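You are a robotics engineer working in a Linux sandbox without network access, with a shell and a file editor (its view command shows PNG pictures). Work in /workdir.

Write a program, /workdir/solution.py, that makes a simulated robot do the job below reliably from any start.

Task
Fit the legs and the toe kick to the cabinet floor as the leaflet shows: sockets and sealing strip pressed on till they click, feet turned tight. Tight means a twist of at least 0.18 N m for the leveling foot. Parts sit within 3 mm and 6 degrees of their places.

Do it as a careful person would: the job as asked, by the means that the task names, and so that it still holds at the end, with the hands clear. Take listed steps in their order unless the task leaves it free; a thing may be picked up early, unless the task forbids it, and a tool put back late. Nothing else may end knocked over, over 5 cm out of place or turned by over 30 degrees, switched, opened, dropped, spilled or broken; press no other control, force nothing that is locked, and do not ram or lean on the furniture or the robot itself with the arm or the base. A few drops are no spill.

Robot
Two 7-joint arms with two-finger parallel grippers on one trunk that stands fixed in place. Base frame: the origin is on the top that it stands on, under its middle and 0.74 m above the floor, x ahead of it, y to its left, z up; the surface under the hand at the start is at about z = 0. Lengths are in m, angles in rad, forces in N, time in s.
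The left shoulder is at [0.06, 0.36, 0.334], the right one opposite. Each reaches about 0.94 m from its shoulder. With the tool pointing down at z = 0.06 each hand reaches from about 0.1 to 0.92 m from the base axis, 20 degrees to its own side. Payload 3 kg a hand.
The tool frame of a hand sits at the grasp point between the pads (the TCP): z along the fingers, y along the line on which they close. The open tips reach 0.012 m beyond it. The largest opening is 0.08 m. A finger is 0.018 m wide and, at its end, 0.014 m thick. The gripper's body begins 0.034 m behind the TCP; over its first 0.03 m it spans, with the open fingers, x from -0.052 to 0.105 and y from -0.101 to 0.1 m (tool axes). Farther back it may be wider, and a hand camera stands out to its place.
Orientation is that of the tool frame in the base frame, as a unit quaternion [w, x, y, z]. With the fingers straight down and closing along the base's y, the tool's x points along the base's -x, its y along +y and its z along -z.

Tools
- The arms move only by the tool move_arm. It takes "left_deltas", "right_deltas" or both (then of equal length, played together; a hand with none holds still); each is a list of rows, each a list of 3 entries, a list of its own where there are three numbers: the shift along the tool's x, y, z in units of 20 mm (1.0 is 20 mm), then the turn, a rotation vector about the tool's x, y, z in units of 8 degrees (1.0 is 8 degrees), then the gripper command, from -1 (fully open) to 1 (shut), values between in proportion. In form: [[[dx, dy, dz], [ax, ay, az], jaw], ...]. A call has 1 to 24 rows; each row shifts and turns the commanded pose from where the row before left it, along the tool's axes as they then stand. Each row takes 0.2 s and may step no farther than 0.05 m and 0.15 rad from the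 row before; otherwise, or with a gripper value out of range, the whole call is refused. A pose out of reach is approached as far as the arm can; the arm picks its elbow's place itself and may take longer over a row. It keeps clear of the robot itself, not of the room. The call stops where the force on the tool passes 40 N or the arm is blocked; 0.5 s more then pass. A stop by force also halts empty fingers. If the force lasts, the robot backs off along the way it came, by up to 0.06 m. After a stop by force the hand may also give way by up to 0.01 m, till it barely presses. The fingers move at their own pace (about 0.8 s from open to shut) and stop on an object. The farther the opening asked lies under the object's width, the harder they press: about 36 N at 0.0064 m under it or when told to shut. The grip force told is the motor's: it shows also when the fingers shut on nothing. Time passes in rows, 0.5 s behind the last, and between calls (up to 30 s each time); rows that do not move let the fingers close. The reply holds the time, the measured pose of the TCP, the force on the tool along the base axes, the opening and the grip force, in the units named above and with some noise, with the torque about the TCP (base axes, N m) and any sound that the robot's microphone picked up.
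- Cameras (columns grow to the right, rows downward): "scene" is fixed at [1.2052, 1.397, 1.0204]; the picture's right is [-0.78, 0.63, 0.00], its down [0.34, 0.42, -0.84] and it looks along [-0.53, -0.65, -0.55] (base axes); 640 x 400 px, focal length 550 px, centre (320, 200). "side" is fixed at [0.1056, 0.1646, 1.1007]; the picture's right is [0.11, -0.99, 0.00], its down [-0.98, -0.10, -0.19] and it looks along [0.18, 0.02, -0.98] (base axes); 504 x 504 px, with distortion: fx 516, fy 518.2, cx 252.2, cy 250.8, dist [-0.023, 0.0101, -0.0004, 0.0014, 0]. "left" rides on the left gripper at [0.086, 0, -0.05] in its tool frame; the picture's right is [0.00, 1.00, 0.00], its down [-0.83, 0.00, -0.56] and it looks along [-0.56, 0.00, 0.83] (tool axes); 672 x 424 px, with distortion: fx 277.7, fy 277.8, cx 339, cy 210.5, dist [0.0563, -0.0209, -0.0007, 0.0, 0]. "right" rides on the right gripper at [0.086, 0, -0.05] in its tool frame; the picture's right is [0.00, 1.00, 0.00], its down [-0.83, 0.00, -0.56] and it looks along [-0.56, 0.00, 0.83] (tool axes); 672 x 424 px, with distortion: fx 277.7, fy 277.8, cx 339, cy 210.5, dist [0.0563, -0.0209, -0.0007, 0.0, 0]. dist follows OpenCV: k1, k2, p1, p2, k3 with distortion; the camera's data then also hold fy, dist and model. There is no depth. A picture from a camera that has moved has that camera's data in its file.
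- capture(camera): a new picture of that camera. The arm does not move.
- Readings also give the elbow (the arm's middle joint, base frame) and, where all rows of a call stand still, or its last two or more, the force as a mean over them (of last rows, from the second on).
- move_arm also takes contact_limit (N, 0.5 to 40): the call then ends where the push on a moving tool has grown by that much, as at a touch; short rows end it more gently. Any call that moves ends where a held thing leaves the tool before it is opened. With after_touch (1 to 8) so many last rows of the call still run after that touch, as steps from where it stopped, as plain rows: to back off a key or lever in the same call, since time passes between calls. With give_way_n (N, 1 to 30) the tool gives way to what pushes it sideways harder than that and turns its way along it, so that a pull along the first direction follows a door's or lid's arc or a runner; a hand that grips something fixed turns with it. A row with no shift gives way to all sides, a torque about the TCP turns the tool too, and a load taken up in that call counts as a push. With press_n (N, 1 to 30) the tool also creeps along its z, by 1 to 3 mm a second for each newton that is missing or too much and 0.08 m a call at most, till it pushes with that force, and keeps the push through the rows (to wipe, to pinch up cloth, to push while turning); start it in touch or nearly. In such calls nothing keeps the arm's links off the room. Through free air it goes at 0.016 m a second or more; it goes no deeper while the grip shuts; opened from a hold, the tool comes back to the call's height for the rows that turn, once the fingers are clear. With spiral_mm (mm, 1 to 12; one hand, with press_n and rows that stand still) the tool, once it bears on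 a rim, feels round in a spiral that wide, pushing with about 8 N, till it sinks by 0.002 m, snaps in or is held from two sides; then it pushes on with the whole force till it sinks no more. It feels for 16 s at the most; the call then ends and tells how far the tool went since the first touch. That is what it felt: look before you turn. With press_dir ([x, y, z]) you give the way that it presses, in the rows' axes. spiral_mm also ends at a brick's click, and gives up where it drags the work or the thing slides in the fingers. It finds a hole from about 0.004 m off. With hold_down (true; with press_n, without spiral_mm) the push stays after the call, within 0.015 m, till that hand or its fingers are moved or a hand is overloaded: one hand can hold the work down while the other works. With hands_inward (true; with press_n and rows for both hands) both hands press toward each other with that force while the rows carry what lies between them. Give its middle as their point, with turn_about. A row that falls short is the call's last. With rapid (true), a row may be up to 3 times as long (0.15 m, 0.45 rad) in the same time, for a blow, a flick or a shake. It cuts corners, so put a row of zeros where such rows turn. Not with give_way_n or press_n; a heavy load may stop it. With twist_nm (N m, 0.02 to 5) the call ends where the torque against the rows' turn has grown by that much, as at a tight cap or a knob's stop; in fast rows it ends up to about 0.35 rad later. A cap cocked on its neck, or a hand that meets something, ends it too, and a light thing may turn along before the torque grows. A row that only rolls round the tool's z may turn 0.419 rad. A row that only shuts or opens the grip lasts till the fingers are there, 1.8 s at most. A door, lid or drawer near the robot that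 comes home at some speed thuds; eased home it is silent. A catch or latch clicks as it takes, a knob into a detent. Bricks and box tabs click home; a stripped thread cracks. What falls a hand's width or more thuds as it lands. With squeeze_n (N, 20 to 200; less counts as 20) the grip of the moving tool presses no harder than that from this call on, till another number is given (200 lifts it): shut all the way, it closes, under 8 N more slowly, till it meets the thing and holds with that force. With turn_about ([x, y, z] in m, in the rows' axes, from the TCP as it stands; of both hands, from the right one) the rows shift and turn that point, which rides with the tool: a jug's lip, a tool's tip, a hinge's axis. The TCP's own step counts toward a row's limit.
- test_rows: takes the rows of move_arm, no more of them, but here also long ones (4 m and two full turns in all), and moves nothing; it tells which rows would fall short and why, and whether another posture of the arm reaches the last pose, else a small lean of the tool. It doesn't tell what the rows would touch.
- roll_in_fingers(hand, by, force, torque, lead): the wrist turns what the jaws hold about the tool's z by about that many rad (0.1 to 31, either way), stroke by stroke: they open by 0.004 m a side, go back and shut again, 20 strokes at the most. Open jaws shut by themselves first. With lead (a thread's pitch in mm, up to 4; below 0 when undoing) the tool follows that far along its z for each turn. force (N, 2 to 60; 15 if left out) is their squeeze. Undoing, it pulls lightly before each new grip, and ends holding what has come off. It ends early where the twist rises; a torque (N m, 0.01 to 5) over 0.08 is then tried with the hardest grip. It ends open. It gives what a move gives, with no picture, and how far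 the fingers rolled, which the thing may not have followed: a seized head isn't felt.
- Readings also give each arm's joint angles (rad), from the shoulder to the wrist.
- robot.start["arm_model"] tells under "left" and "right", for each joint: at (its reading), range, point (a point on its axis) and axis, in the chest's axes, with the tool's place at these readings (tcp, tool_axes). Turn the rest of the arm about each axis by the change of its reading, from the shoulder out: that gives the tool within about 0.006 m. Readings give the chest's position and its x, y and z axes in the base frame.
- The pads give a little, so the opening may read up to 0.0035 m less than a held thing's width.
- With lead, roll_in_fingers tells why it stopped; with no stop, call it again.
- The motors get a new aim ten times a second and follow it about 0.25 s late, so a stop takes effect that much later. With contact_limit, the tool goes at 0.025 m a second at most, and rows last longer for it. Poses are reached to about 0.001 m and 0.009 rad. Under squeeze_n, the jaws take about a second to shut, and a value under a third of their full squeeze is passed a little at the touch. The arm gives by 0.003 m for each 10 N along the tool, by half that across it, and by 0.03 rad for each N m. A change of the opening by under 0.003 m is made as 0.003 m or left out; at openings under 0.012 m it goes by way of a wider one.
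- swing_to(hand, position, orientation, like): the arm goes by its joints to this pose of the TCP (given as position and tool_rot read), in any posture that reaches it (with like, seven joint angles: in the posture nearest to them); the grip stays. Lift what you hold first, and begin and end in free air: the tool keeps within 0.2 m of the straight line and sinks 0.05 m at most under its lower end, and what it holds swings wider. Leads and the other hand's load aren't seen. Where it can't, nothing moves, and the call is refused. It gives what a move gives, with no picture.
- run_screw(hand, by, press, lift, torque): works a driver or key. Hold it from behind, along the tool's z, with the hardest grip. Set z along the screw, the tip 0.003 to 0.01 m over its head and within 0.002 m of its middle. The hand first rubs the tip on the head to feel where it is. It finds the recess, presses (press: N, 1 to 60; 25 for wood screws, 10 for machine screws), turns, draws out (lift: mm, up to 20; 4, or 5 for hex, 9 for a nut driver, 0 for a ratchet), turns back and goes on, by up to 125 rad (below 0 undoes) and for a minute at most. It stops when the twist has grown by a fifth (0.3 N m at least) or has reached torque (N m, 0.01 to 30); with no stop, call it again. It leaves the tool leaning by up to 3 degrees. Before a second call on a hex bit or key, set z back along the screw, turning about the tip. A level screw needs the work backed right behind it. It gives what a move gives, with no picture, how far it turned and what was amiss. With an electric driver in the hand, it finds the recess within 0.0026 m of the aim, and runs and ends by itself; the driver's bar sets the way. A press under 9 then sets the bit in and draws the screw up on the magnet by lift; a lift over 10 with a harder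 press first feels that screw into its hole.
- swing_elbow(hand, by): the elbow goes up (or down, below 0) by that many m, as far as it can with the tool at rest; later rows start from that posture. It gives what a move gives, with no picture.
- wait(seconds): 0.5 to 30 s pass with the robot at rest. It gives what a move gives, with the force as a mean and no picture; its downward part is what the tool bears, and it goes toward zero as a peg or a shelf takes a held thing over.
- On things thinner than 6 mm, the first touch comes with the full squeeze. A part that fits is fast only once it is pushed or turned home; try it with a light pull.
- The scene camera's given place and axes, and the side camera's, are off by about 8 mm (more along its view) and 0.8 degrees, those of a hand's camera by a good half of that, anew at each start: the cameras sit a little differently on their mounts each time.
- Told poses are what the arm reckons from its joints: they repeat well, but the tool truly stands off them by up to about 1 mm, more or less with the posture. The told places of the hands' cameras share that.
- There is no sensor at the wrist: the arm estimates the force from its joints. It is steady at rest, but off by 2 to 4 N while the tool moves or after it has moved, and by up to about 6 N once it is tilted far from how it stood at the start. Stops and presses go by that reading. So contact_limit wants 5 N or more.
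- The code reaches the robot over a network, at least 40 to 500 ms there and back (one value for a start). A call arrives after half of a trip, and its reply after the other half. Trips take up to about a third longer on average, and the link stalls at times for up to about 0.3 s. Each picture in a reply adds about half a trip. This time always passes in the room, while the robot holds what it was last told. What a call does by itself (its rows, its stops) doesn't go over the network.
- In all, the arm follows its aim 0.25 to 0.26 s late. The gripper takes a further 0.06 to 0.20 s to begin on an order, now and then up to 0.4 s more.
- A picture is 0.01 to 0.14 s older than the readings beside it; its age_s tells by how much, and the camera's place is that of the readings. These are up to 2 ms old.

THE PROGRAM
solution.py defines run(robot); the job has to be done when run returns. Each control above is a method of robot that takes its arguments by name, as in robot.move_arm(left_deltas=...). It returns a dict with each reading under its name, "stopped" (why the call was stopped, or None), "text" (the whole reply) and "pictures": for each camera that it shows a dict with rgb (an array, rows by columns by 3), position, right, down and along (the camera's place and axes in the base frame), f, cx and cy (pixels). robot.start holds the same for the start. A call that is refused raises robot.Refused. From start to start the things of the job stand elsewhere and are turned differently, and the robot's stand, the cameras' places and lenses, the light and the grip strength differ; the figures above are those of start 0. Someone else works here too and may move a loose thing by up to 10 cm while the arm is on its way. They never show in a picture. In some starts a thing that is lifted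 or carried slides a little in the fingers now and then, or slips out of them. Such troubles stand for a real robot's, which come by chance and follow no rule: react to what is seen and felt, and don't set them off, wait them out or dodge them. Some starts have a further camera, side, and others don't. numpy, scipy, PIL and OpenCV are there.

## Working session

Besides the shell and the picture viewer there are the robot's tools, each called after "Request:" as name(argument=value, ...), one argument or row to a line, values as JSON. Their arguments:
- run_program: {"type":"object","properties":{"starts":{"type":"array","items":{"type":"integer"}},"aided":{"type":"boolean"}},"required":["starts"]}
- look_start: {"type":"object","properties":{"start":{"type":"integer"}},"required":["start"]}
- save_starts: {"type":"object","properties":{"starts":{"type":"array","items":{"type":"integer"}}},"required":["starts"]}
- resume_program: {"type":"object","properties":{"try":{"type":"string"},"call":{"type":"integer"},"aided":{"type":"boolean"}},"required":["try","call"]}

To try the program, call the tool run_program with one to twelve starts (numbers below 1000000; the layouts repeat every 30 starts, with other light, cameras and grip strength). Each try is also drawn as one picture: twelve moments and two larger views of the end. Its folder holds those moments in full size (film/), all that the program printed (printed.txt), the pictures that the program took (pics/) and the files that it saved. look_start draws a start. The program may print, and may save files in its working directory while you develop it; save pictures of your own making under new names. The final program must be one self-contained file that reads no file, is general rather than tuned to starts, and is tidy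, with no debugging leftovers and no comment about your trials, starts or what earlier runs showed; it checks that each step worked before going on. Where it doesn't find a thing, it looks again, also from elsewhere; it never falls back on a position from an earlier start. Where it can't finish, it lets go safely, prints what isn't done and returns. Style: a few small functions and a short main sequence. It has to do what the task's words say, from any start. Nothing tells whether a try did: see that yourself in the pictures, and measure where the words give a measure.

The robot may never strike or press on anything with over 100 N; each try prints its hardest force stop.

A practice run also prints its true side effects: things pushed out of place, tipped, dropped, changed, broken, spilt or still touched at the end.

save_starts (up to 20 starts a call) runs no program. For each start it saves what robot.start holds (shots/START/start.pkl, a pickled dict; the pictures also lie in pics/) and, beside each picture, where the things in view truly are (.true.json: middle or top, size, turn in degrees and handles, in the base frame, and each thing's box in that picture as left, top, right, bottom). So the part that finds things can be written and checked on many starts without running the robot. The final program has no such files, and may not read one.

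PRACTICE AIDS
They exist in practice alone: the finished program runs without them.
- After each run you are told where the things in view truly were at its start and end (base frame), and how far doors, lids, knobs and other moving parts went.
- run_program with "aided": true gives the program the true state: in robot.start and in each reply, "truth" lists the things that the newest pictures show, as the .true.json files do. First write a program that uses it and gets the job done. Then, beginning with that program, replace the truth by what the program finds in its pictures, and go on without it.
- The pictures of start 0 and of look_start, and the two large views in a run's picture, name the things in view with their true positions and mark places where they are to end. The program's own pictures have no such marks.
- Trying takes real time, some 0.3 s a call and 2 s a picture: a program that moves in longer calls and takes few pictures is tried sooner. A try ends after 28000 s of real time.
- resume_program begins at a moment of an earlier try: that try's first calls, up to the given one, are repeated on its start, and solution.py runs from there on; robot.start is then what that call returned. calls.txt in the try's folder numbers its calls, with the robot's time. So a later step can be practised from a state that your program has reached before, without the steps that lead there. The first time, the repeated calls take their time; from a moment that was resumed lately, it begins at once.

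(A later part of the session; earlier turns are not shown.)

Request:
run_program(
  starts=[1,5,10,13,16,19,3,6,35,41,4,17],
  aided=true,
)

```text
start 1: the program ran to its end; ended at 1476 s after 850 calls; force stops 0; side effects: none; picture: runs/071_start1/film.png
truly, at the start (base frame, m): leg tube middle [0.26, 0.54, 0.038], turned 0.0 degrees; leg tube middle [0.325, 0.54, 0.038], turned 0.0 degrees; leg tube middle [0.39, 0.54, 0.038], turned 0.0 degrees; leg tube middle [0.455, 0.54, 0.038], turned 0.0 degrees; toe kick clip middle [0.269, 0.615, 0.012], turned -70.0 degrees; toe kick clip middle [0.42, 0.607, 0.012], turned -112.0 degrees; toe kick middle [0.38, -0.146, 0.046], turned -180.0 degrees; vent grille middle [0.568, 0.604, 0.025], turned 26.0 degrees; leg socket middle [0.26, 0.46, 0.023], turned 0.0 degrees; leveling foot middle [0.255, -0.06, 0.022], turned 0.0 degrees; leg socket middle [0.325, 0.46, 0.023], turned 0.0 degrees; leveling foot middle [0.332, -0.06, 0.022], turned 0.0 degrees; leg socket middle [0.39, 0.46, 0.023], turned 0.0 degrees; leveling foot middle [0.409, -0.06, 0.022], turned 0.0 degrees; leg socket middle [0.455, 0.46, 0.023], turned 0.0 degrees; leveling foot middle [0.486, -0.06, 0.022], turned 0.0 degrees
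truly, at the end (base frame, m): leg tube middle [0.263, 0.295, 0.061], turned -5.0 degrees; leg tube middle [0.423, 0.295, 0.06], turned -83.0 degrees; leg tube middle [0.263, 0.095, 0.061], turned -101.0 degrees; leg tube middle [0.423, 0.095, 0.061], turned 5.0 degrees; toe kick clip middle [0.432, 0.296, 0.057], turned -88.0 degrees; toe kick clip middle [0.432, 0.095, 0.057], turned -87.0 degrees; toe kick middle [0.462, 0.195, 0.064], turned -90.0 degrees; vent grille middle [0.466, 0.195, 0.084], turned -90.0 degrees; leg socket middle [0.263, 0.295, 0.026], turned -68.0 degrees; leveling foot middle [0.263, 0.296, 0.1], turned 69.0 degrees; leg socket middle [0.423, 0.295, 0.026], turned 43.0 degrees; leveling foot middle [0.423, 0.295, 0.1], turned -54.0 degrees; leg socket middle [0.263, 0.095, 0.026], turned 55.0 degrees; leveling foot middle [0.263, 0.095, 0.1], turned 56.0 degrees; leg socket middle [0.423, 0.095, 0.026], turned -91.0 degrees; leveling foot middle [0.423, 0.095, 0.1], turned 110.0 degrees
fit_socket: dropped
DONE real 2518

start 5: the program ran to its end; ended at 803 s after 315 calls; force stops 0; side effects: none; picture: runs/071_start5/film.png
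truly, at the start (base frame, m): leg tube middle [0.26, 0.54, 0.038], turned 0.0 degrees; leg tube middle [0.325, 0.54, 0.038], turned 0.0 degrees; leg tube middle [0.39, 0.54, 0.038], turned 0.0 degrees; leg tube middle [0.455, 0.54, 0.038], turned 0.0 degrees; toe kick clip middle [0.213, 0.595, 0.012], turned -84.0 degrees; toe kick clip middle [0.373, 0.612, 0.012], turned -122.0 degrees; toe kick middle [0.38, -0.146, 0.046], turned -180.0 degrees; vent grille middle [0.534, 0.635, 0.025], turned -3.0 degrees; leg socket middle [0.26, 0.46, 0.023], turned 0.0 degrees; leveling foot middle [0.255, -0.06, 0.022], turned 0.0 degrees; leg socket middle [0.325, 0.46, 0.023], turned 0.0 degrees; leveling foot middle [0.332, -0.06, 0.022], turned 0.0 degrees; leg socket middle [0.39, 0.46, 0.023], turned 0.0 degrees; leveling foot middle [0.409, -0.06, 0.022], turned 0.0 degrees; leg socket middle [0.455, 0.46, 0.023], turned 0.0 degrees; leveling foot middle [0.486, -0.06, 0.022], turned 0.0 degrees
truly, at the end (base frame, m): leg tube middle [0.26, 0.54, 0.038], turned 0.0 degrees; leg tube middle [0.325, 0.54, 0.038], turned 0.0 degrees; leg tube middle [0.39, 0.54, 0.038], turned 0.0 degrees; leg tube middle [0.455, 0.54, 0.038], turned 0.0 degrees; toe kick clip middle [0.213, 0.595, 0.012], turned -84.0 degrees; toe kick clip middle [0.373, 0.612, 0.012], turned -122.0 degrees; toe kick middle [0.38, -0.146, 0.046], turned -180.0 degrees; vent grille middle [0.534, 0.635, 0.025], turned -3.0 degrees; leg socket middle [0.313, 0.323, 0.038], turned -77.0 degrees; leveling foot middle [0.255, -0.06, 0.022], turned 0.0 degrees; leg socket middle [0.423, 0.295, 0.026], turned 45.0 degrees; leveling foot middle [0.332, -0.06, 0.022], turned 0.0 degrees; leg socket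 middle [0.263, 0.095, 0.026], turned 31.0 degrees; leveling foot middle [0.409, -0.06, 0.022], turned 0.0 degrees; leg socket middle [0.423, 0.095, 0.026], turned 53.0 degrees; leveling foot middle [0.486, -0.06, 0.022], turned 0.0 degrees
fit_socket: dropped
fit_socket: no socket lies where it can be taken
fit_socket: no socket lies where it can be taken
fit_socket: the left arm stopped: out of reach
fit_socket: the left arm stopped: out of reach
fit_socket: the left arm stopped: out of reach
fit_socket: the left arm stopped: out of reach
fit_socket: the left arm stopped: out of reach
FAILED 5 fit_socket

start 10: the program ran to its end; ended at 561 s after 240 calls; force stops 0; side effects: none; picture: runs/071_start10/film.png
truly, at the start (base frame, m): leg tube middle [0.26, 0.54, 0.038], turned 0.0 degrees; leg tube middle [0.325, 0.54, 0.038], turned 0.0 degrees; leg tube middle [0.39, 0.54, 0.038], turned 0.0 degrees; leg tube middle [0.455, 0.54, 0.038], turned 0.0 degrees; toe kick clip middle [0.208, 0.632, 0.012], turned -89.0 degrees; toe kick clip middle [0.394, 0.596, 0.012], turned -92.0 degrees; toe kick middle [0.38, -0.146, 0.046], turned -180.0 degrees; vent grille middle [0.502, 0.611, 0.025], turned -14.0 degrees; leg socket middle [0.26, 0.46, 0.023], turned 0.0 degrees; leveling foot middle [0.255, -0.06, 0.022], turned 0.0 degrees; leg socket middle [0.325, 0.46, 0.023], turned 0.0 degrees; leveling foot middle [0.332, -0.06, 0.022], turned 0.0 degrees; leg socket middle [0.39, 0.46, 0.023], turned 0.0 degrees; leveling foot middle [0.409, -0.06, 0.022], turned 0.0 degrees; leg socket middle [0.455, 0.46, 0.023], turned 0.0 degrees; leveling foot middle [0.486, -0.06, 0.022], turned 0.0 degrees
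truly, at the end (base frame, m): leg tube middle [0.26, 0.54, 0.038], turned 0.0 degrees; leg tube middle [0.325, 0.54, 0.038], turned 0.0 degrees; leg tube middle [0.39, 0.54, 0.038], turned 0.0 degrees; leg tube middle [0.555, 0.212, 0.014], turned 173.0 degrees; toe kick clip middle [0.208, 0.632, 0.012], turned -89.0 degrees; toe kick clip middle [0.394, 0.596, 0.012], turned -92.0 degrees; toe kick middle [0.38, -0.146, 0.046], turned -180.0 degrees; vent grille middle [0.502, 0.611, 0.025], turned -14.0 degrees; leg socket middle [0.263, 0.295, 0.026], turned -67.0 degrees; leveling foot middle [0.255, -0.06, 0.022], turned 0.0 degrees; leg socket middle [0.423, 0.295, 0.026], turned 38.0 degrees; leveling foot middle [0.332, -0.06, 0.022], turned 0.0 degrees; leg socket middle [0.263, 0.095, 0.026], turned -75.0 degrees; leveling foot middle [0.409, -0.06, 0.022], turned 0.0 degrees; leg socket middle [0.423, 0.095, 0.026], turned 30.0 degrees; leveling foot middle [0.486, -0.06, 0.022], turned 0.0 degrees
fit_socket: the left arm stopped: stopped in row 4 (left hand): the held thing left the tool; the commanded pose is now the measur
fit_tube: dropped
fit_tube: the tube lies where it cannot be taken
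fit_tube: the tube lies where it cannot be taken
fit_tube: the tube lies where it cannot be taken
fit_tube: the tube lies where it cannot be taken
fit_tube: the tube lies where it cannot be taken
fit_tube: the tube lies where it cannot be taken
fit_tube: the tube lies where it cannot be taken
FAILED 6 fit_tube

start 13: the program ran to its end; ended at 2150 s after 955 calls; force stops 0; side effects: none; picture: runs/071_start13/film.png
truly, at the start (base frame, m): leg tube middle [0.26, 0.54, 0.038], turned 0.0 degrees; leg tube middle [0.325, 0.54, 0.038], turned 0.0 degrees; leg tube middle [0.39, 0.54, 0.038], turned 0.0 degrees; leg tube middle [0.455, 0.54, 0.038], turned 0.0 degrees; toe kick clip middle [0.216, 0.631, 0.012], turned -98.0 degrees; toe kick clip middle [0.427, 0.603, 0.012], turned -116.0 degrees; toe kick middle [0.38, -0.146, 0.046], turned -180.0 degrees; vent grille middle [0.58, 0.571, 0.025], turned 26.0 degrees; leg socket middle [0.26, 0.46, 0.023], turned 0.0 degrees; leveling foot middle [0.255, -0.06, 0.022], turned 0.0 degrees; leg socket middle [0.325, 0.46, 0.023], turned 0.0 degrees; leveling foot middle [0.332, -0.06, 0.022], turned 0.0 degrees; leg socket middle [0.39, 0.46, 0.023], turned 0.0 degrees; leveling foot middle [0.409, -0.06, 0.022], turned 0.0 degrees; leg socket middle [0.455, 0.46, 0.023], turned 0.0 degrees; leveling foot middle [0.486, -0.06, 0.022], turned 0.0 degrees
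truly, at the end (base frame, m): leg tube middle [0.263, 0.295, 0.061], turned 32.0 degrees; leg tube middle [0.423, 0.295, 0.061], turned 81.0 degrees; leg tube middle [0.263, 0.095, 0.061], turned 94.0 degrees; leg tube middle [0.423, 0.095, 0.061], turned 80.0 degrees; toe kick clip middle [0.432, 0.295, 0.057], turned -89.0 degrees; toe kick clip middle [0.432, 0.095, 0.057], turned -90.0 degrees; toe kick middle [0.462, 0.195, 0.064], turned -90.0 degrees; vent grille middle [0.465, 0.195, 0.084], turned -90.0 degrees; leg socket middle [0.263, 0.295, 0.026], turned -68.0 degrees; leveling foot middle [0.263, 0.295, 0.1], turned 107.0 degrees; leg socket middle [0.423, 0.295, 0.026], turned 44.0 degrees; leveling foot middle [0.423, 0.295, 0.1], turned -79.0 degrees; leg socket middle [0.263, 0.095, 0.026], turned -30.0 degrees; leveling foot middle [0.263, 0.095, 0.1], turned 108.0 degrees; leg socket middle [0.423, 0.095, 0.026], turned -121.0 degrees; leveling foot middle [0.423, 0.095, 0.1], turned 103.0 degrees
fit_tube: the left arm stopped: stopped in row 4 (left hand): the held thing left the tool; the commanded pose is now the measured
fit_tube: the left arm stopped: stopped (left hand): the held thing left the tool; the commanded pose is now the measured one
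fit_tube: the left arm stopped: stopped (left hand): the held thing left the tool; the commanded pose is now the measured one
fit_tube: dropped
DONE real 3213

start 16: the program ran to its end; ended at 1646 s after 819 calls; force stops 0; side effects: none; picture: runs/071_start16/film.png
truly, at the start (base frame, m): leg tube middle [0.26, 0.54, 0.038], turned 0.0 degrees; leg tube middle [0.325, 0.54, 0.038], turned 0.0 degrees; leg tube middle [0.39, 0.54, 0.038], turned 0.0 degrees; leg tube middle [0.455, 0.54, 0.038], turned 0.0 degrees; toe kick clip middle [0.212, 0.597, 0.012], turned -89.0 degrees; toe kick clip middle [0.498, 0.601, 0.012], turned -83.0 degrees; toe kick middle [0.38, -0.146, 0.046], turned -180.0 degrees; vent grille middle [0.579, 0.537, 0.025], turned 11.0 degrees; leg socket middle [0.26, 0.46, 0.023], turned 0.0 degrees; leveling foot middle [0.255, -0.06, 0.022], turned 0.0 degrees; leg socket middle [0.325, 0.46, 0.023], turned 0.0 degrees; leveling foot middle [0.332, -0.06, 0.022], turned 0.0 degrees; leg socket middle [0.39, 0.46, 0.023], turned 0.0 degrees; leveling foot middle [0.409, -0.06, 0.022], turned 0.0 degrees; leg socket middle [0.455, 0.46, 0.023], turned 0.0 degrees; leveling foot middle [0.486, -0.06, 0.022], turned 0.0 degrees
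truly, at the end (base frame, m): leg tube middle [0.263, 0.295, 0.061], turned 35.0 degrees; leg tube middle [0.423, 0.295, 0.061], turned 156.0 degrees; leg tube middle [0.263, 0.095, 0.061], turned -74.0 degrees; leg tube middle [0.423, 0.095, 0.061], turned 65.0 degrees; toe kick clip middle [0.432, 0.295, 0.057], turned -90.0 degrees; toe kick clip middle [0.432, 0.095, 0.057], turned -90.0 degrees; toe kick middle [0.462, 0.195, 0.064], turned -90.0 degrees; vent grille middle [0.466, 0.195, 0.084], turned -90.0 degrees; leg socket middle [0.263, 0.295, 0.026], turned -68.0 degrees; leveling foot middle [0.263, 0.295, 0.1], turned 110.0 degrees; leg socket middle [0.423, 0.295, 0.026], turned 44.0 degrees; leveling foot middle [0.423, 0.295, 0.1], turned -84.0 degrees; leg socket middle [0.263, 0.095, 0.026], turned -75.0 degrees; leveling foot middle [0.264, 0.094, 0.1], turned 91.0 degrees; leg socket middle [0.423, 0.095, 0.026], turned -136.0 degrees; leveling foot middle [0.423, 0.095, 0.1], turned 102.0 degrees
fit_clip: dropped
DONE real 2646

start 19: the program ran to its end; ended at 1536 s after 846 calls; force stops 0; side effects: none; picture: runs/071_start19/film.png
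truly, at the start (base frame, m): leg tube middle [0.26, 0.54, 0.038], turned 0.0 degrees; leg tube middle [0.325, 0.54, 0.038], turned 0.0 degrees; leg tube middle [0.39, 0.54, 0.038], turned 0.0 degrees; leg tube middle [0.455, 0.54, 0.038], turned 0.0 degrees; toe kick clip middle [0.16, 0.543, 0.012], turned -68.0 degrees; toe kick clip middle [0.373, 0.595, 0.012], turned -108.0 degrees; toe kick middle [0.38, -0.146, 0.046], turned -180.0 degrees; vent grille middle [0.571, 0.601, 0.025], turned -7.0 degrees; leg socket middle [0.26, 0.46, 0.023], turned 0.0 degrees; leveling foot middle [0.255, -0.06, 0.022], turned 0.0 degrees; leg socket middle [0.325, 0.46, 0.023], turned 0.0 degrees; leveling foot middle [0.332, -0.06, 0.022], turned 0.0 degrees; leg socket middle [0.39, 0.46, 0.023], turned 0.0 degrees; leveling foot middle [0.409, -0.06, 0.022], turned 0.0 degrees; leg socket middle [0.455, 0.46, 0.023], turned 0.0 degrees; leveling foot middle [0.486, -0.06, 0.022], turned 0.0 degrees
truly, at the end (base frame, m): leg tube middle [0.263, 0.295, 0.061], turned 56.0 degrees; leg tube middle [0.423, 0.295, 0.061], turned 118.0 degrees; leg tube middle [0.263, 0.095, 0.061], turned 75.0 degrees; leg tube middle [0.423, 0.095, 0.061], turned 48.0 degrees; toe kick clip middle [0.432, 0.095, 0.057], turned -87.0 degrees; toe kick clip middle [0.432, 0.296, 0.057], turned -88.0 degrees; toe kick middle [0.462, 0.196, 0.064], turned -90.0 degrees; vent grille middle [0.466, 0.195, 0.084], turned -90.0 degrees; leg socket middle [0.263, 0.295, 0.026], turned -69.0 degrees; leveling foot middle [0.263, 0.295, 0.1], turned 131.0 degrees; leg socket middle [0.423, 0.295, 0.026], turned 44.0 degrees; leveling foot middle [0.423, 0.295, 0.1], turned -101.0 degrees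; leg socket middle [0.263, 0.095, 0.026], turned -76.0 degrees; leveling foot middle [0.263, 0.095, 0.1], turned 92.0 degrees; leg socket middle [0.423, 0.095, 0.026], turned -151.0 degrees; leveling foot middle [0.422, 0.095, 0.1], turned 109.0 degrees
set_foot: dropped
DONE real 2597

start 3: the program ran to its end; ended at 1442 s after 812 calls; force stops 0; side effects: none; picture: runs/071_start3/film.png
truly, at the start (base frame, m): leg tube middle [0.26, 0.54, 0.038], turned 0.0 degrees; leg tube middle [0.325, 0.54, 0.038], turned 0.0 degrees; leg tube middle [0.39, 0.54, 0.038], turned 0.0 degrees; leg tube middle [0.455, 0.54, 0.038], turned 0.0 degrees; toe kick clip middle [0.169, 0.543, 0.012], turned -76.0 degrees; toe kick clip middle [0.361, 0.602, 0.012], turned -90.0 degrees; toe kick middle [0.38, -0.146, 0.046], turned -180.0 degrees; vent grille middle [0.564, 0.597, 0.025], turned 6.0 degrees; leg socket middle [0.26, 0.46, 0.023], turned 0.0 degrees; leveling foot middle [0.255, -0.06, 0.022], turned 0.0 degrees; leg socket middle [0.325, 0.46, 0.023], turned 0.0 degrees; leveling foot middle [0.332, -0.06, 0.022], turned 0.0 degrees; leg socket middle [0.39, 0.46, 0.023], turned 0.0 degrees; leveling foot middle [0.409, -0.06, 0.022], turned 0.0 degrees; leg socket middle [0.455, 0.46, 0.023], turned 0.0 degrees; leveling foot middle [0.486, -0.06, 0.022], turned 0.0 degrees
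truly, at the end (base frame, m): leg tube middle [0.263, 0.295, 0.061], turned 58.0 degrees; leg tube middle [0.423, 0.295, 0.06], turned 152.0 degrees; leg tube middle [0.263, 0.095, 0.061], turned -52.0 degrees; leg tube middle [0.423, 0.095, 0.061], turned -22.0 degrees; toe kick clip middle [0.432, 0.295, 0.057], turned -90.0 degrees; toe kick clip middle [0.432, 0.095, 0.057], turned -90.0 degrees; toe kick middle [0.462, 0.196, 0.064], turned -90.0 degrees; vent grille middle [0.466, 0.195, 0.084], turned -90.0 degrees; leg socket middle [0.263, 0.295, 0.026], turned -69.0 degrees; leveling foot middle [0.263, 0.296, 0.1], turned 133.0 degrees; leg socket middle [0.423, 0.295, 0.026], turned 43.0 degrees; leveling foot middle [0.423, 0.295, 0.1], turned -107.0 degrees; leg socket middle [0.263, 0.095, 0.026], turned -76.0 degrees; leveling foot middle [0.263, 0.095, 0.1], turned 105.0 degrees; leg socket middle [0.423, 0.095, 0.026], turned -134.0 degrees; leveling foot middle [0.423, 0.095, 0.1], turned 101.0 degrees
fit_clip: the clip did not go down
fit_clip: the clip did not go down
DONE real 2511

start 6: the program ran to its end; ended at 1383 s after 787 calls; force stops 0; side effects: none; picture: runs/071_start6/film.png
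truly, at the start (base frame, m): leg tube middle [0.26, 0.54, 0.038], turned 0.0 degrees; leg tube middle [0.325, 0.54, 0.038], turned 0.0 degrees; leg tube middle [0.39, 0.54, 0.038], turned 0.0 degrees; leg tube middle [0.455, 0.54, 0.038], turned 0.0 degrees; toe kick clip middle [0.312, 0.606, 0.012], turned -75.0 degrees; toe kick clip middle [0.435, 0.607, 0.012], turned -101.0 degrees; toe kick middle [0.38, -0.146, 0.046], turned -180.0 degrees; vent grille middle [0.624, 0.579, 0.025], turned -29.0 degrees; leg socket middle [0.26, 0.46, 0.023], turned 0.0 degrees; leveling foot middle [0.255, -0.06, 0.022], turned 0.0 degrees; leg socket middle [0.325, 0.46, 0.023], turned 0.0 degrees; leveling foot middle [0.332, -0.06, 0.022], turned 0.0 degrees; leg socket middle [0.39, 0.46, 0.023], turned 0.0 degrees; leveling foot middle [0.409, -0.06, 0.022], turned 0.0 degrees; leg socket middle [0.455, 0.46, 0.023], turned 0.0 degrees; leveling foot middle [0.486, -0.06, 0.022], turned 0.0 degrees
truly, at the end (base frame, m): leg tube middle [0.263, 0.295, 0.061], turned 54.0 degrees; leg tube middle [0.423, 0.295, 0.06], turned -110.0 degrees; leg tube middle [0.263, 0.095, 0.061], turned -8.0 degrees; leg tube middle [0.423, 0.095, 0.061], turned 64.0 degrees; toe kick clip middle [0.432, 0.296, 0.057], turned -88.0 degrees; toe kick clip middle [0.432, 0.096, 0.057], turned -88.0 degrees; toe kick middle [0.462, 0.196, 0.064], turned -90.0 degrees; vent grille middle [0.466, 0.196, 0.084], turned -90.0 degrees; leg socket middle [0.263, 0.295, 0.026], turned -69.0 degrees; leveling foot middle [0.263, 0.295, 0.1], turned 130.0 degrees; leg socket middle [0.423, 0.295, 0.026], turned 45.0 degrees; leveling foot middle [0.423, 0.295, 0.1], turned -75.0 degrees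; leg socket middle [0.263, 0.095, 0.026], turned -76.0 degrees; leveling foot middle [0.263, 0.096, 0.1], turned 97.0 degrees; leg socket middle [0.423, 0.095, 0.026], turned -38.0 degrees; leveling foot middle [0.423, 0.095, 0.1], turned 125.0 degrees
check_kick: the toe kick is not in its place
DONE real 2314

start 35: the program ran to its end; ended at 1365 s after 750 calls; force stops 0; side effects: none; picture: runs/071_start35/film.png
truly, at the start (base frame, m): leg tube middle [0.26, 0.54, 0.038], turned 0.0 degrees; leg tube middle [0.325, 0.54, 0.038], turned 0.0 degrees; leg tube middle [0.39, 0.54, 0.038], turned 0.0 degrees; leg tube middle [0.455, 0.54, 0.038], turned 0.0 degrees; toe kick clip middle [0.213, 0.595, 0.012], turned -84.0 degrees; toe kick clip middle [0.373, 0.612, 0.012], turned -122.0 degrees; toe kick middle [0.38, -0.146, 0.046], turned -180.0 degrees; vent grille middle [0.534, 0.635, 0.025], turned -3.0 degrees; leg socket middle [0.26, 0.46, 0.023], turned 0.0 degrees; leveling foot middle [0.255, -0.06, 0.022], turned 0.0 degrees; leg socket middle [0.325, 0.46, 0.023], turned 0.0 degrees; leveling foot middle [0.332, -0.06, 0.022], turned 0.0 degrees; leg socket middle [0.39, 0.46, 0.023], turned 0.0 degrees; leveling foot middle [0.409, -0.06, 0.022], turned 0.0 degrees; leg socket middle [0.455, 0.46, 0.023], turned 0.0 degrees; leveling foot middle [0.486, -0.06, 0.022], turned 0.0 degrees
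truly, at the end (base frame, m): leg tube middle [0.263, 0.295, 0.061], turned 46.0 degrees; leg tube middle [0.423, 0.295, 0.06], turned 116.0 degrees; leg tube middle [0.263, 0.095, 0.061], turned 112.0 degrees; leg tube middle [0.423, 0.095, 0.061], turned 33.0 degrees; toe kick clip middle [0.432, 0.295, 0.057], turned -90.0 degrees; toe kick clip middle [0.432, 0.095, 0.057], turned -90.0 degrees; toe kick middle [0.462, 0.195, 0.064], turned -90.0 degrees; vent grille middle [0.509, 0.591, 0.015], turned -21.0 degrees; leg socket middle [0.263, 0.295, 0.026], turned -65.0 degrees; leveling foot middle [0.263, 0.295, 0.1], turned 121.0 degrees; leg socket middle [0.423, 0.295, 0.026], turned 44.0 degrees; leveling foot middle [0.423, 0.295, 0.1], turned -87.0 degrees; leg socket middle [0.263, 0.095, 0.026], turned -76.0 degrees; leveling foot middle [0.263, 0.095, 0.1], turned 111.0 degrees; leg socket middle [0.423, 0.095, 0.026], turned -165.0 degrees; leveling foot middle [0.422, 0.095, 0.1], turned 106.0 degrees
fit_grille: the left arm stopped: stopped (left hand): the held thing left the tool; the commanded pose is now the measured one
fit_grille: the grille lies where it cannot be taken
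fit_grille: the grille lies where it cannot be taken
fit_grille: the grille lies where it cannot be taken
fit_grille: the grille lies where it cannot be taken
fit_grille: the grille lies where it cannot be taken
fit_grille: the grille lies where it cannot be taken
fit_grille: the grille lies where it cannot be taken
FAILED 28 fit_grille

start 41: the program ran to its end; ended at 1348 s after 786 calls; force stops 0; side effects: none; picture: runs/071_start41/film.png
truly, at the start (base frame, m): leg tube middle [0.26, 0.54, 0.038], turned 0.0 degrees; leg tube middle [0.325, 0.54, 0.038], turned 0.0 degrees; leg tube middle [0.39, 0.54, 0.038], turned 0.0 degrees; leg tube middle [0.455, 0.54, 0.038], turned 0.0 degrees; toe kick clip middle [0.307, 0.627, 0.012], turned -102.0 degrees; toe kick clip middle [0.5, 0.6, 0.012], turned -62.0 degrees; toe kick middle [0.38, -0.146, 0.046], turned -180.0 degrees; vent grille middle [0.617, 0.571, 0.025], turned -27.0 degrees; leg socket middle [0.26, 0.46, 0.023], turned 0.0 degrees; leveling foot middle [0.255, -0.06, 0.022], turned 0.0 degrees; leg socket middle [0.325, 0.46, 0.023], turned 0.0 degrees; leveling foot middle [0.332, -0.06, 0.022], turned 0.0 degrees; leg socket middle [0.39, 0.46, 0.023], turned 0.0 degrees; leveling foot middle [0.409, -0.06, 0.022], turned 0.0 degrees; leg socket middle [0.455, 0.46, 0.023], turned 0.0 degrees; leveling foot middle [0.486, -0.06, 0.022], turned 0.0 degrees
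truly, at the end (base frame, m): leg tube middle [0.264, 0.295, 0.061], turned 54.0 degrees; leg tube middle [0.423, 0.295, 0.061], turned 34.0 degrees; leg tube middle [0.263, 0.095, 0.061], turned 81.0 degrees; leg tube middle [0.423, 0.095, 0.061], turned 113.0 degrees; toe kick clip middle [0.432, 0.295, 0.057], turned -90.0 degrees; toe kick clip middle [0.432, 0.095, 0.057], turned -89.0 degrees; toe kick middle [0.462, 0.195, 0.064], turned -90.0 degrees; vent grille middle [0.466, 0.194, 0.084], turned -90.0 degrees; leg socket middle [0.263, 0.295, 0.026], turned -68.0 degrees; leveling foot middle [0.264, 0.294, 0.1], turned 129.0 degrees; leg socket middle [0.423, 0.295, 0.026], turned 44.0 degrees; leveling foot middle [0.423, 0.295, 0.1], turned -71.0 degrees; leg socket middle [0.263, 0.095, 0.026], turned -83.0 degrees; leveling foot middle [0.263, 0.095, 0.1], turned 108.0 degrees; leg socket middle [0.423, 0.095, 0.026], turned 96.0 degrees; leveling foot middle [0.423, 0.095, 0.1], turned 121.0 degrees
fit_socket: the left arm stopped: stopped in row 3 (left hand): the force on the tool changed by as much as was asked; the command
DONE real 2267

start 4: the program ran to its end; ended at 1638 s after 882 calls; force stops 0; side effects: none; picture: runs/071_start4/film.png
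truly, at the start (base frame, m): leg tube middle [0.26, 0.54, 0.038], turned 0.0 degrees; leg tube middle [0.325, 0.54, 0.038], turned 0.0 degrees; leg tube middle [0.39, 0.54, 0.038], turned 0.0 degrees; leg tube middle [0.455, 0.54, 0.038], turned 0.0 degrees; toe kick clip middle [0.295, 0.623, 0.012], turned -106.0 degrees; toe kick clip middle [0.378, 0.613, 0.012], turned -86.0 degrees; toe kick middle [0.38, -0.146, 0.046], turned -180.0 degrees; vent grille middle [0.553, 0.575, 0.025], turned -21.0 degrees; leg socket middle [0.26, 0.46, 0.023], turned 0.0 degrees; leveling foot middle [0.255, -0.06, 0.022], turned 0.0 degrees; leg socket middle [0.325, 0.46, 0.023], turned 0.0 degrees; leveling foot middle [0.332, -0.06, 0.022], turned 0.0 degrees; leg socket middle [0.39, 0.46, 0.023], turned 0.0 degrees; leveling foot middle [0.409, -0.06, 0.022], turned 0.0 degrees; leg socket middle [0.455, 0.46, 0.023], turned 0.0 degrees; leveling foot middle [0.486, -0.06, 0.022], turned 0.0 degrees
truly, at the end (base frame, m): leg tube middle [0.263, 0.295, 0.061], turned 51.0 degrees; leg tube middle [0.423, 0.295, 0.061], turned 6.0 degrees; leg tube middle [0.263, 0.095, 0.061], turned 68.0 degrees; leg tube middle [0.423, 0.095, 0.061], turned 93.0 degrees; toe kick clip middle [0.432, 0.295, 0.057], turned -88.0 degrees; toe kick clip middle [0.432, 0.095, 0.057], turned -89.0 degrees; toe kick middle [0.462, 0.196, 0.064], turned -90.0 degrees; vent grille middle [0.466, 0.195, 0.084], turned -90.0 degrees; leg socket middle [0.263, 0.295, 0.026], turned -68.0 degrees; leveling foot middle [0.263, 0.295, 0.1], turned 126.0 degrees; leg socket middle [0.423, 0.295, 0.026], turned 39.0 degrees; leveling foot middle [0.423, 0.295, 0.1], turned -89.0 degrees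; leg socket middle [0.263, 0.095, 0.026], turned -75.0 degrees; leveling foot middle [0.263, 0.095, 0.1], turned 113.0 degrees; leg socket middle [0.423, 0.095, 0.026], turned 90.0 degrees; leveling foot middle [0.422, 0.095, 0.1], turned 108.0 degrees
fit_socket: the left arm stopped: stopped in row 4 (left hand): the held thing left the tool; the commanded pose is now the measur
fit_tube: the tube did not go down
fit_tube: the tube did not go down
fit_tube: the tube did not go down
fit_tube: the tube did not go down
fit_tube: the tube did not go down
DONE real 2767

start 17: the program ran to its end; ended at 496 s after 231 calls; force stops 0; side effects: none; picture: runs/071_start17/film.png
truly, at the start (base frame, m): leg tube middle [0.26, 0.54, 0.038], turned 0.0 degrees; leg tube middle [0.325, 0.54, 0.038], turned 0.0 degrees; leg tube middle [0.39, 0.54, 0.038], turned 0.0 degrees; leg tube middle [0.455, 0.54, 0.038], turned 0.0 degrees; toe kick clip middle [0.181, 0.616, 0.012], turned -69.0 degrees; toe kick clip middle [0.333, 0.602, 0.012], turned -100.0 degrees; toe kick middle [0.38, -0.146, 0.046], turned -180.0 degrees; vent grille middle [0.576, 0.602, 0.025], turned -20.0 degrees; leg socket middle [0.26, 0.46, 0.023], turned 0.0 degrees; leveling foot middle [0.255, -0.06, 0.022], turned 0.0 degrees; leg socket middle [0.325, 0.46, 0.023], turned 0.0 degrees; leveling foot middle [0.332, -0.06, 0.022], turned 0.0 degrees; leg socket middle [0.39, 0.46, 0.023], turned 0.0 degrees; leveling foot middle [0.409, -0.06, 0.022], turned 0.0 degrees; leg socket middle [0.455, 0.46, 0.023], turned 0.0 degrees; leveling foot middle [0.486, -0.06, 0.022], turned 0.0 degrees
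truly, at the end (base frame, m): leg tube middle [0.26, 0.54, 0.038], turned 0.0 degrees; leg tube middle [0.325, 0.54, 0.038], turned 0.0 degrees; leg tube middle [0.354, 0.595, 0.014], turned 96.0 degrees; leg tube middle [0.423, 0.095, 0.06], turned -53.0 degrees; toe kick clip middle [0.181, 0.616, 0.012], turned -69.0 degrees; toe kick clip middle [0.329, 0.623, 0.012], turned -98.0 degrees; toe kick middle [0.38, -0.146, 0.046], turned -180.0 degrees; vent grille middle [0.576, 0.602, 0.025], turned -20.0 degrees; leg socket middle [0.263, 0.295, 0.026], turned -67.0 degrees; leveling foot middle [0.255, -0.06, 0.022], turned 0.0 degrees; leg socket middle [0.423, 0.295, 0.026], turned 45.0 degrees; leveling foot middle [0.332, -0.06, 0.022], turned 0.0 degrees; leg socket middle [0.263, 0.095, 0.027], turned -82.0 degrees; leveling foot middle [0.409, -0.06, 0.022], turned 0.0 degrees; leg socket middle [0.423, 0.095, 0.026], turned -165.0 degrees; leveling foot middle [0.486, -0.06, 0.022], turned 0.0 degrees
fit_tube: the left arm stopped: stopped (left hand): the held thing left the tool; the commanded pose is now the measured one
fit_tube: the tube lies where it cannot be taken
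fit_tube: the tube lies where it cannot be taken
fit_tube: the tube lies where it cannot be taken
fit_tube: the tube lies where it cannot be taken
fit_tube: the tube lies where it cannot be taken
fit_tube: the tube lies where it cannot be taken
fit_tube: the tube lies where it cannot be taken
FAILED 7 fit_tube
```

```bash
cd /workdir/dev; wc -l p/*.py; cat p/1geo.py
```

```text
  191 p/1geo.py
  157 p/2see.py
  167 p/3arm.py
  450 p/4job.py
   49 p/5run.py
   87 p/9dbg.py
 1101 total
"""Fits the legs and the toe kick to the cabinet floor. Shapes are given in mm, all else in m and degrees."""
import contextlib
import functools
import itertools
import math

import cv2
import numpy as np
from scipy.spatial.transform import Rotation

UP = np.array([0.0, 0.0, 1.0])


class Trouble(Exception):
    """A step did not go as it should."""


# ---- Poses and shapes ----

def spin(vector):
    return cv2.Rodrigues(np.asarray(vector, float))[0]


def turn_of(matrix):
    return Rotation.from_matrix(matrix).as_rotvec()


def heading(degrees):
    return np.array([math.cos(math.radians(degrees)), math.sin(math.radians(degrees)), 0.0])


class Pose:
    def __init__(self, place, axes=np.eye(3)):
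        self.place, self.axes = np.array(place, float), axes
        self.z, self.yaw = self.place[2], math.degrees(math.atan2(-axes[0, 1], axes[1, 1]))
        self.tilt = math.degrees(math.atan2(math.hypot(*axes[:2, 2]), axes[2, 2]))

    def __call__(self, points):
        return self.place + np.asarray(points) @ self.axes.T

    def __matmul__(self, inner):
        return Pose(self(inner.place), self.axes @ inner.axes)

    def __add__(self, shift):
        return Pose(self.place + shift, self.axes)

    def at(self, z):
        return self + UP * (z - self.z)

    def inverse(self):
        return Pose(-self.place @ self.axes, self.axes.T)

    def nudged(self, change):
        return self @ Pose(change[:3], spin(change[3:6]))

    def away(self, other):
        return np.linalg.norm(self.place - other.place)


def upright(place=(0, 0, 0), yaw=0.0, lean=0.0):
    return Pose(place, spin(UP * math.radians(yaw)) @ spin([0, math.radians(lean), 0]))


def facing(place, yaw, lean=0.0):
    """A tool pose with the fingers down; the wrist leans toward yaw, away from the hand's camera."""
    return upright(place, yaw, lean + 180)


class Block:
    """A box between the given bounds, which may lean toward x."""

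    def __init__(self, xs, ys, zs, lean=0):
        bounds = np.array([xs, ys, zs]) / 1000
        self.axes = upright(lean=lean).axes
        self.middle, self.half = self.axes @ bounds.mean(1), np.ptp(bounds, axis=1) / 2

    def distance(self, points):
        return (abs((points - self.middle) @ self.axes) - self.half).max(-1)

    def edges(self, eye):
        """Rows of a point on an edge, the edge's direction and a point on its inner side."""
        rows = []
        for axis, first, second in itertools.product(range(3), (-1, 1), (-1, 1)):
            count = min(math.ceil(self.half[axis] / 0.001), 5 + int(self.half[axis] / 0.003))
            rows += [(np.roll([(2 * i + 1) / count - 1, first, second], axis) * self.half, axis) for i in range(count)]
        return np.array([[*self.middle + self.axes @ out, *self.axes[:, axis], *self.middle] for out, axis in rows])


class Drum:
    """An upright cylinder."""

    def __init__(self, width, zs, x=0, y=0):
        self.middle, self.radius, self.half = np.array([x, y, np.mean(zs)]) / 1000, width / 2000, np.ptp(zs) / 2000

    def distance(self, points):
        way = points - self.middle
        return np.maximum(np.hypot(way[..., 0], way[..., 1]) - self.radius, abs(way[..., 2]) - self.half)

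    def edges(self, eye):
        way = eye - self.middle
        bearing = math.degrees(math.atan2(way[1], way[0]))
        spread = math.degrees(math.acos(self.radius / max(self.radius, np.hypot(*way[:2]))))
        rows = [(heading(angle), z, heading(angle + 90)) for angle in range(0, 360, 10) for z in {-self.half, self.half}]
        rows += [(heading(bearing + side), z, UP) for side in (-spread, spread) for z in np.arange(0.001 - self.half, self.half, 0.003)]
        return np.array([[*self.middle + out * self.radius + UP * z, *along, *self.middle] for out, z, along in rows])


class Part:
    """A shape with what it takes to see and to hold it.

    tint: the mix of red, green and blue in which it stands out; mouth: the dark opening in its top; rest: its height
    as it is laid out; sunk: how much of it may be hidden as it stands; likes: the turns that leave it the same;
    yaws: the turns to search; grips: the tool's pose on it, the width held and the opening to come with."""

    def __init__(self, name, solids, tint=(-1, 0, 0), mouth=None, rest=0.0, sunk=-1.0, likes=(0,), yaws=(0,), grips=()):
        self.name, self.solids, self.tint, self.mouth, self.rest = name, solids, np.float32(tint), mouth, rest
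        self.sunk, self.likes, self.yaws, self.grips = sunk, likes, yaws, grips
        self.points = np.vstack([[*solid.edges(UP)[:, :3], solid.middle] for solid in solids])

    def distance(self, points):
        return np.min([solid.distance(points) for solid in self.solids], 0)

    def outline(self, eye):
        """Rows of point and direction of the edges that stand out, seen from the eye, with the part on their left."""
        rows = np.vstack([solid.edges(eye) for solid in self.solids])
        sight = (eye - rows[:, :3]) / np.linalg.norm(eye - rows[:, :3], axis=1, keepdims=True)
        steps = np.outer((-1, 1), np.geomspace(0.0005, 0.2, 40)).reshape(-1, 1, 1)
        rows = rows[self.distance(rows[:, :3] + steps * sight).min(0) > -0.00005]
        if self.mouth and eye[2] > self.mouth.middle[2]:
            rim = self.mouth.edges(eye)
            rim[:, 6:] += (rim[:, :3] - rim[:, 6:]) * 2 * (self.tint.sum() > 0)
            rows = np.vstack([rows, rim])
        left = (np.cross(rows[:, 3:6], rows[:, 6:] - rows[:, :3]) * (eye - rows[:, :3])).sum(1, keepdims=True)
        return np.c_[rows[:, :3], rows[:, 3:6] * np.sign(left)]


class Thing:
    def __init__(self, part, pose, fitted=False, fallen=False):
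        self.part, self.pose, self.fitted, self.fallen = part, pose, fitted, fallen
        self.nudges = itertools.cycle([0, 0, *(heading(angle) * 0.001 for angle in (180, 0, 270, 90))])

    def distance(self, points):
        return self.part.distance(self.pose.inverse()(points))

    def gap(self, other):
        return min(one.distance(two.pose(two.part.points)).min() for one, two in ((self, other), (other, self)))

    def room(self, others=()):
        """How near it comes to the table and to other things."""
        return min([self.pose(self.part.points)[:, 2].min(), *map(self.gap, others)])


@functools.cache
def hand(opening, body=True):
    fingers = [Block((-half, half), side * (opening * 500 + np.array(ys)), zs)
               for side in (-1, 1) for half, ys, zs in ((9, (0, 14), (-12, 12)), (11, (3, 26), (-34, -8)))]
    palm = [Block((-20, 20), (-102, 102), (-110, -34)), Block((-52, 105), (-16, 16), (-82, -46)), Block((-50, 50), (-50, 50), (-250, -110))]
    return Part("hand", fingers + palm * body)


ROUND = np.arange(0, 360, 7.5)
LEANS = (0, 15, 30)
LIES = [upright(lean=lean) @ upright(yaw=90) for lean in (0, 35, 60, 95, 140, 180, -95)]
FRONT_LEGS = [upright((0.08, -0.1, 0)), upright((0.08, 0.1, 0))]
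LEGS = [FRONT_LEGS[0], upright((-0.08, -0.1, 0)), FRONT_LEGS[1], upright((-0.08, 0.1, 0))]
KICK_PLACE = upright((0.123, 0, 0), 90)
HOLE = Part("hole", [Drum(15, (0, 0))])
HOLES = Part("cabinet floor", [Drum(15, (0, 0), *leg.place[:2] * 1000) for leg in LEGS], rest=0.018, yaws=range(-90, 90, 2))
BOARD = Part("board", [Block((-124, 146), (-153, 153), (-18, 0)), *(Block((-30, 35), (135 * side, 180 * side), (-18, 8)) for side in (-1, 1))])
RACK = Part("rack", [Block((-36, 36), (-36, 36), (0, 15))])
LEAFLET = Part("leaflet", [Block((0, 3), (-210, 210), (6, 303), lean=30)], (0, 0, 1), yaws=np.arange(-30, 30, 1.5))
STAND = Part("leaflet", [Block((-2, 150), (-212, 212), (0, 306), lean=30)])
SOCKET = Part("socket", [Drum(48, (0, 5)), Drum(38, (5, 26.6)), Drum(14, (-12, 0))], mouth=Drum(28.6, (25, 25)), rest=0.015, sunk=-0.0001, likes=ROUND,
              grips=[(facing((0, 0, 0.022), 0, lean), 0.038, 0.054) for lean in LEANS])
TUBE = Part("tube", [Drum(27.4, (0, 75))], (-1.5, 0, 1), Drum(22, (74.4, 74.4)), sunk=0.045, likes=ROUND,
            grips=[(facing((0, 0, 0.06), 0, lean), 0.028, 0.046) for lean in LEANS])
CLIP = Part("clip", [Drum(36.3, (0, 16)), Block((17, 34.3), (-2.5, 2.5), (0, 16)), Block((34.3, 37.5), (-8, 8), (0, 17))], (0, 0, 1),
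            Drum(28.4, (16, 16)), yaws=range(0, 360, 10),
            grips=[(facing((x, 0, 0.019), yaw, lean), width, width + 0.011) for lean in (*LEANS, 45, 60) for x, width, yaws in
                   ((0.0098, 0.056, (-90, 90)), (0, 0.037, (0, 25, -25, 50, -50, 130, -130))) for yaw in yaws])
FOOT = Part("foot", [Drum(53.3, (25, 37)), Drum(20, (0, 25))], (-1.5, 0, 1), rest=0.003, sunk=0.0249, likes=ROUND,
            grips=[(facing((0, 0, 0.035), 0, lean), 0.054, 0.064) for lean in (12, 0, 24)])
KICK = Part("toe kick", [Block((-152.5, 152.5), (-6, 6), (0, 47)), *(Block((65 * side, 152.5 * side), (-6, 6), (47, 92)) for side in (-1, 1))],
            (-1.5, 0, 1), yaws=np.arange(-90, 90, 1.5), grips=[(facing((-0.073, 0, 0.088), 0), 0.012, 0.04)])
GRILLE = Part("grille", [Block((-65, 65), (-6, 6), (6, 51)), *(Block((-70, 70), (6.5 * side, 8.7 * side), (0, 41)) for side in (-1, 1))],
              (-1.5, 0, 2), likes=(0, 180), yaws=range(-90, 90, 3),
              grips=[(facing((x, 0, 0.044), yaw), 0.017, 0.04 + abs(yaw) / 2000) for yaw in (0, -20, 20, -40, 40) for x in (0, -0.025, 0.025)])
STRIP = Part("sealing strip", [Block((-155, 155), (-8.7, 8.7), (0, 11))], (-2, 0, 2), rest=0.012, likes=(0, 180), yaws=np.arange(-90, 90, 1.5),
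             grips=[(facing((0, 0, 0.013), 0), 0.017, 0.04)])
```

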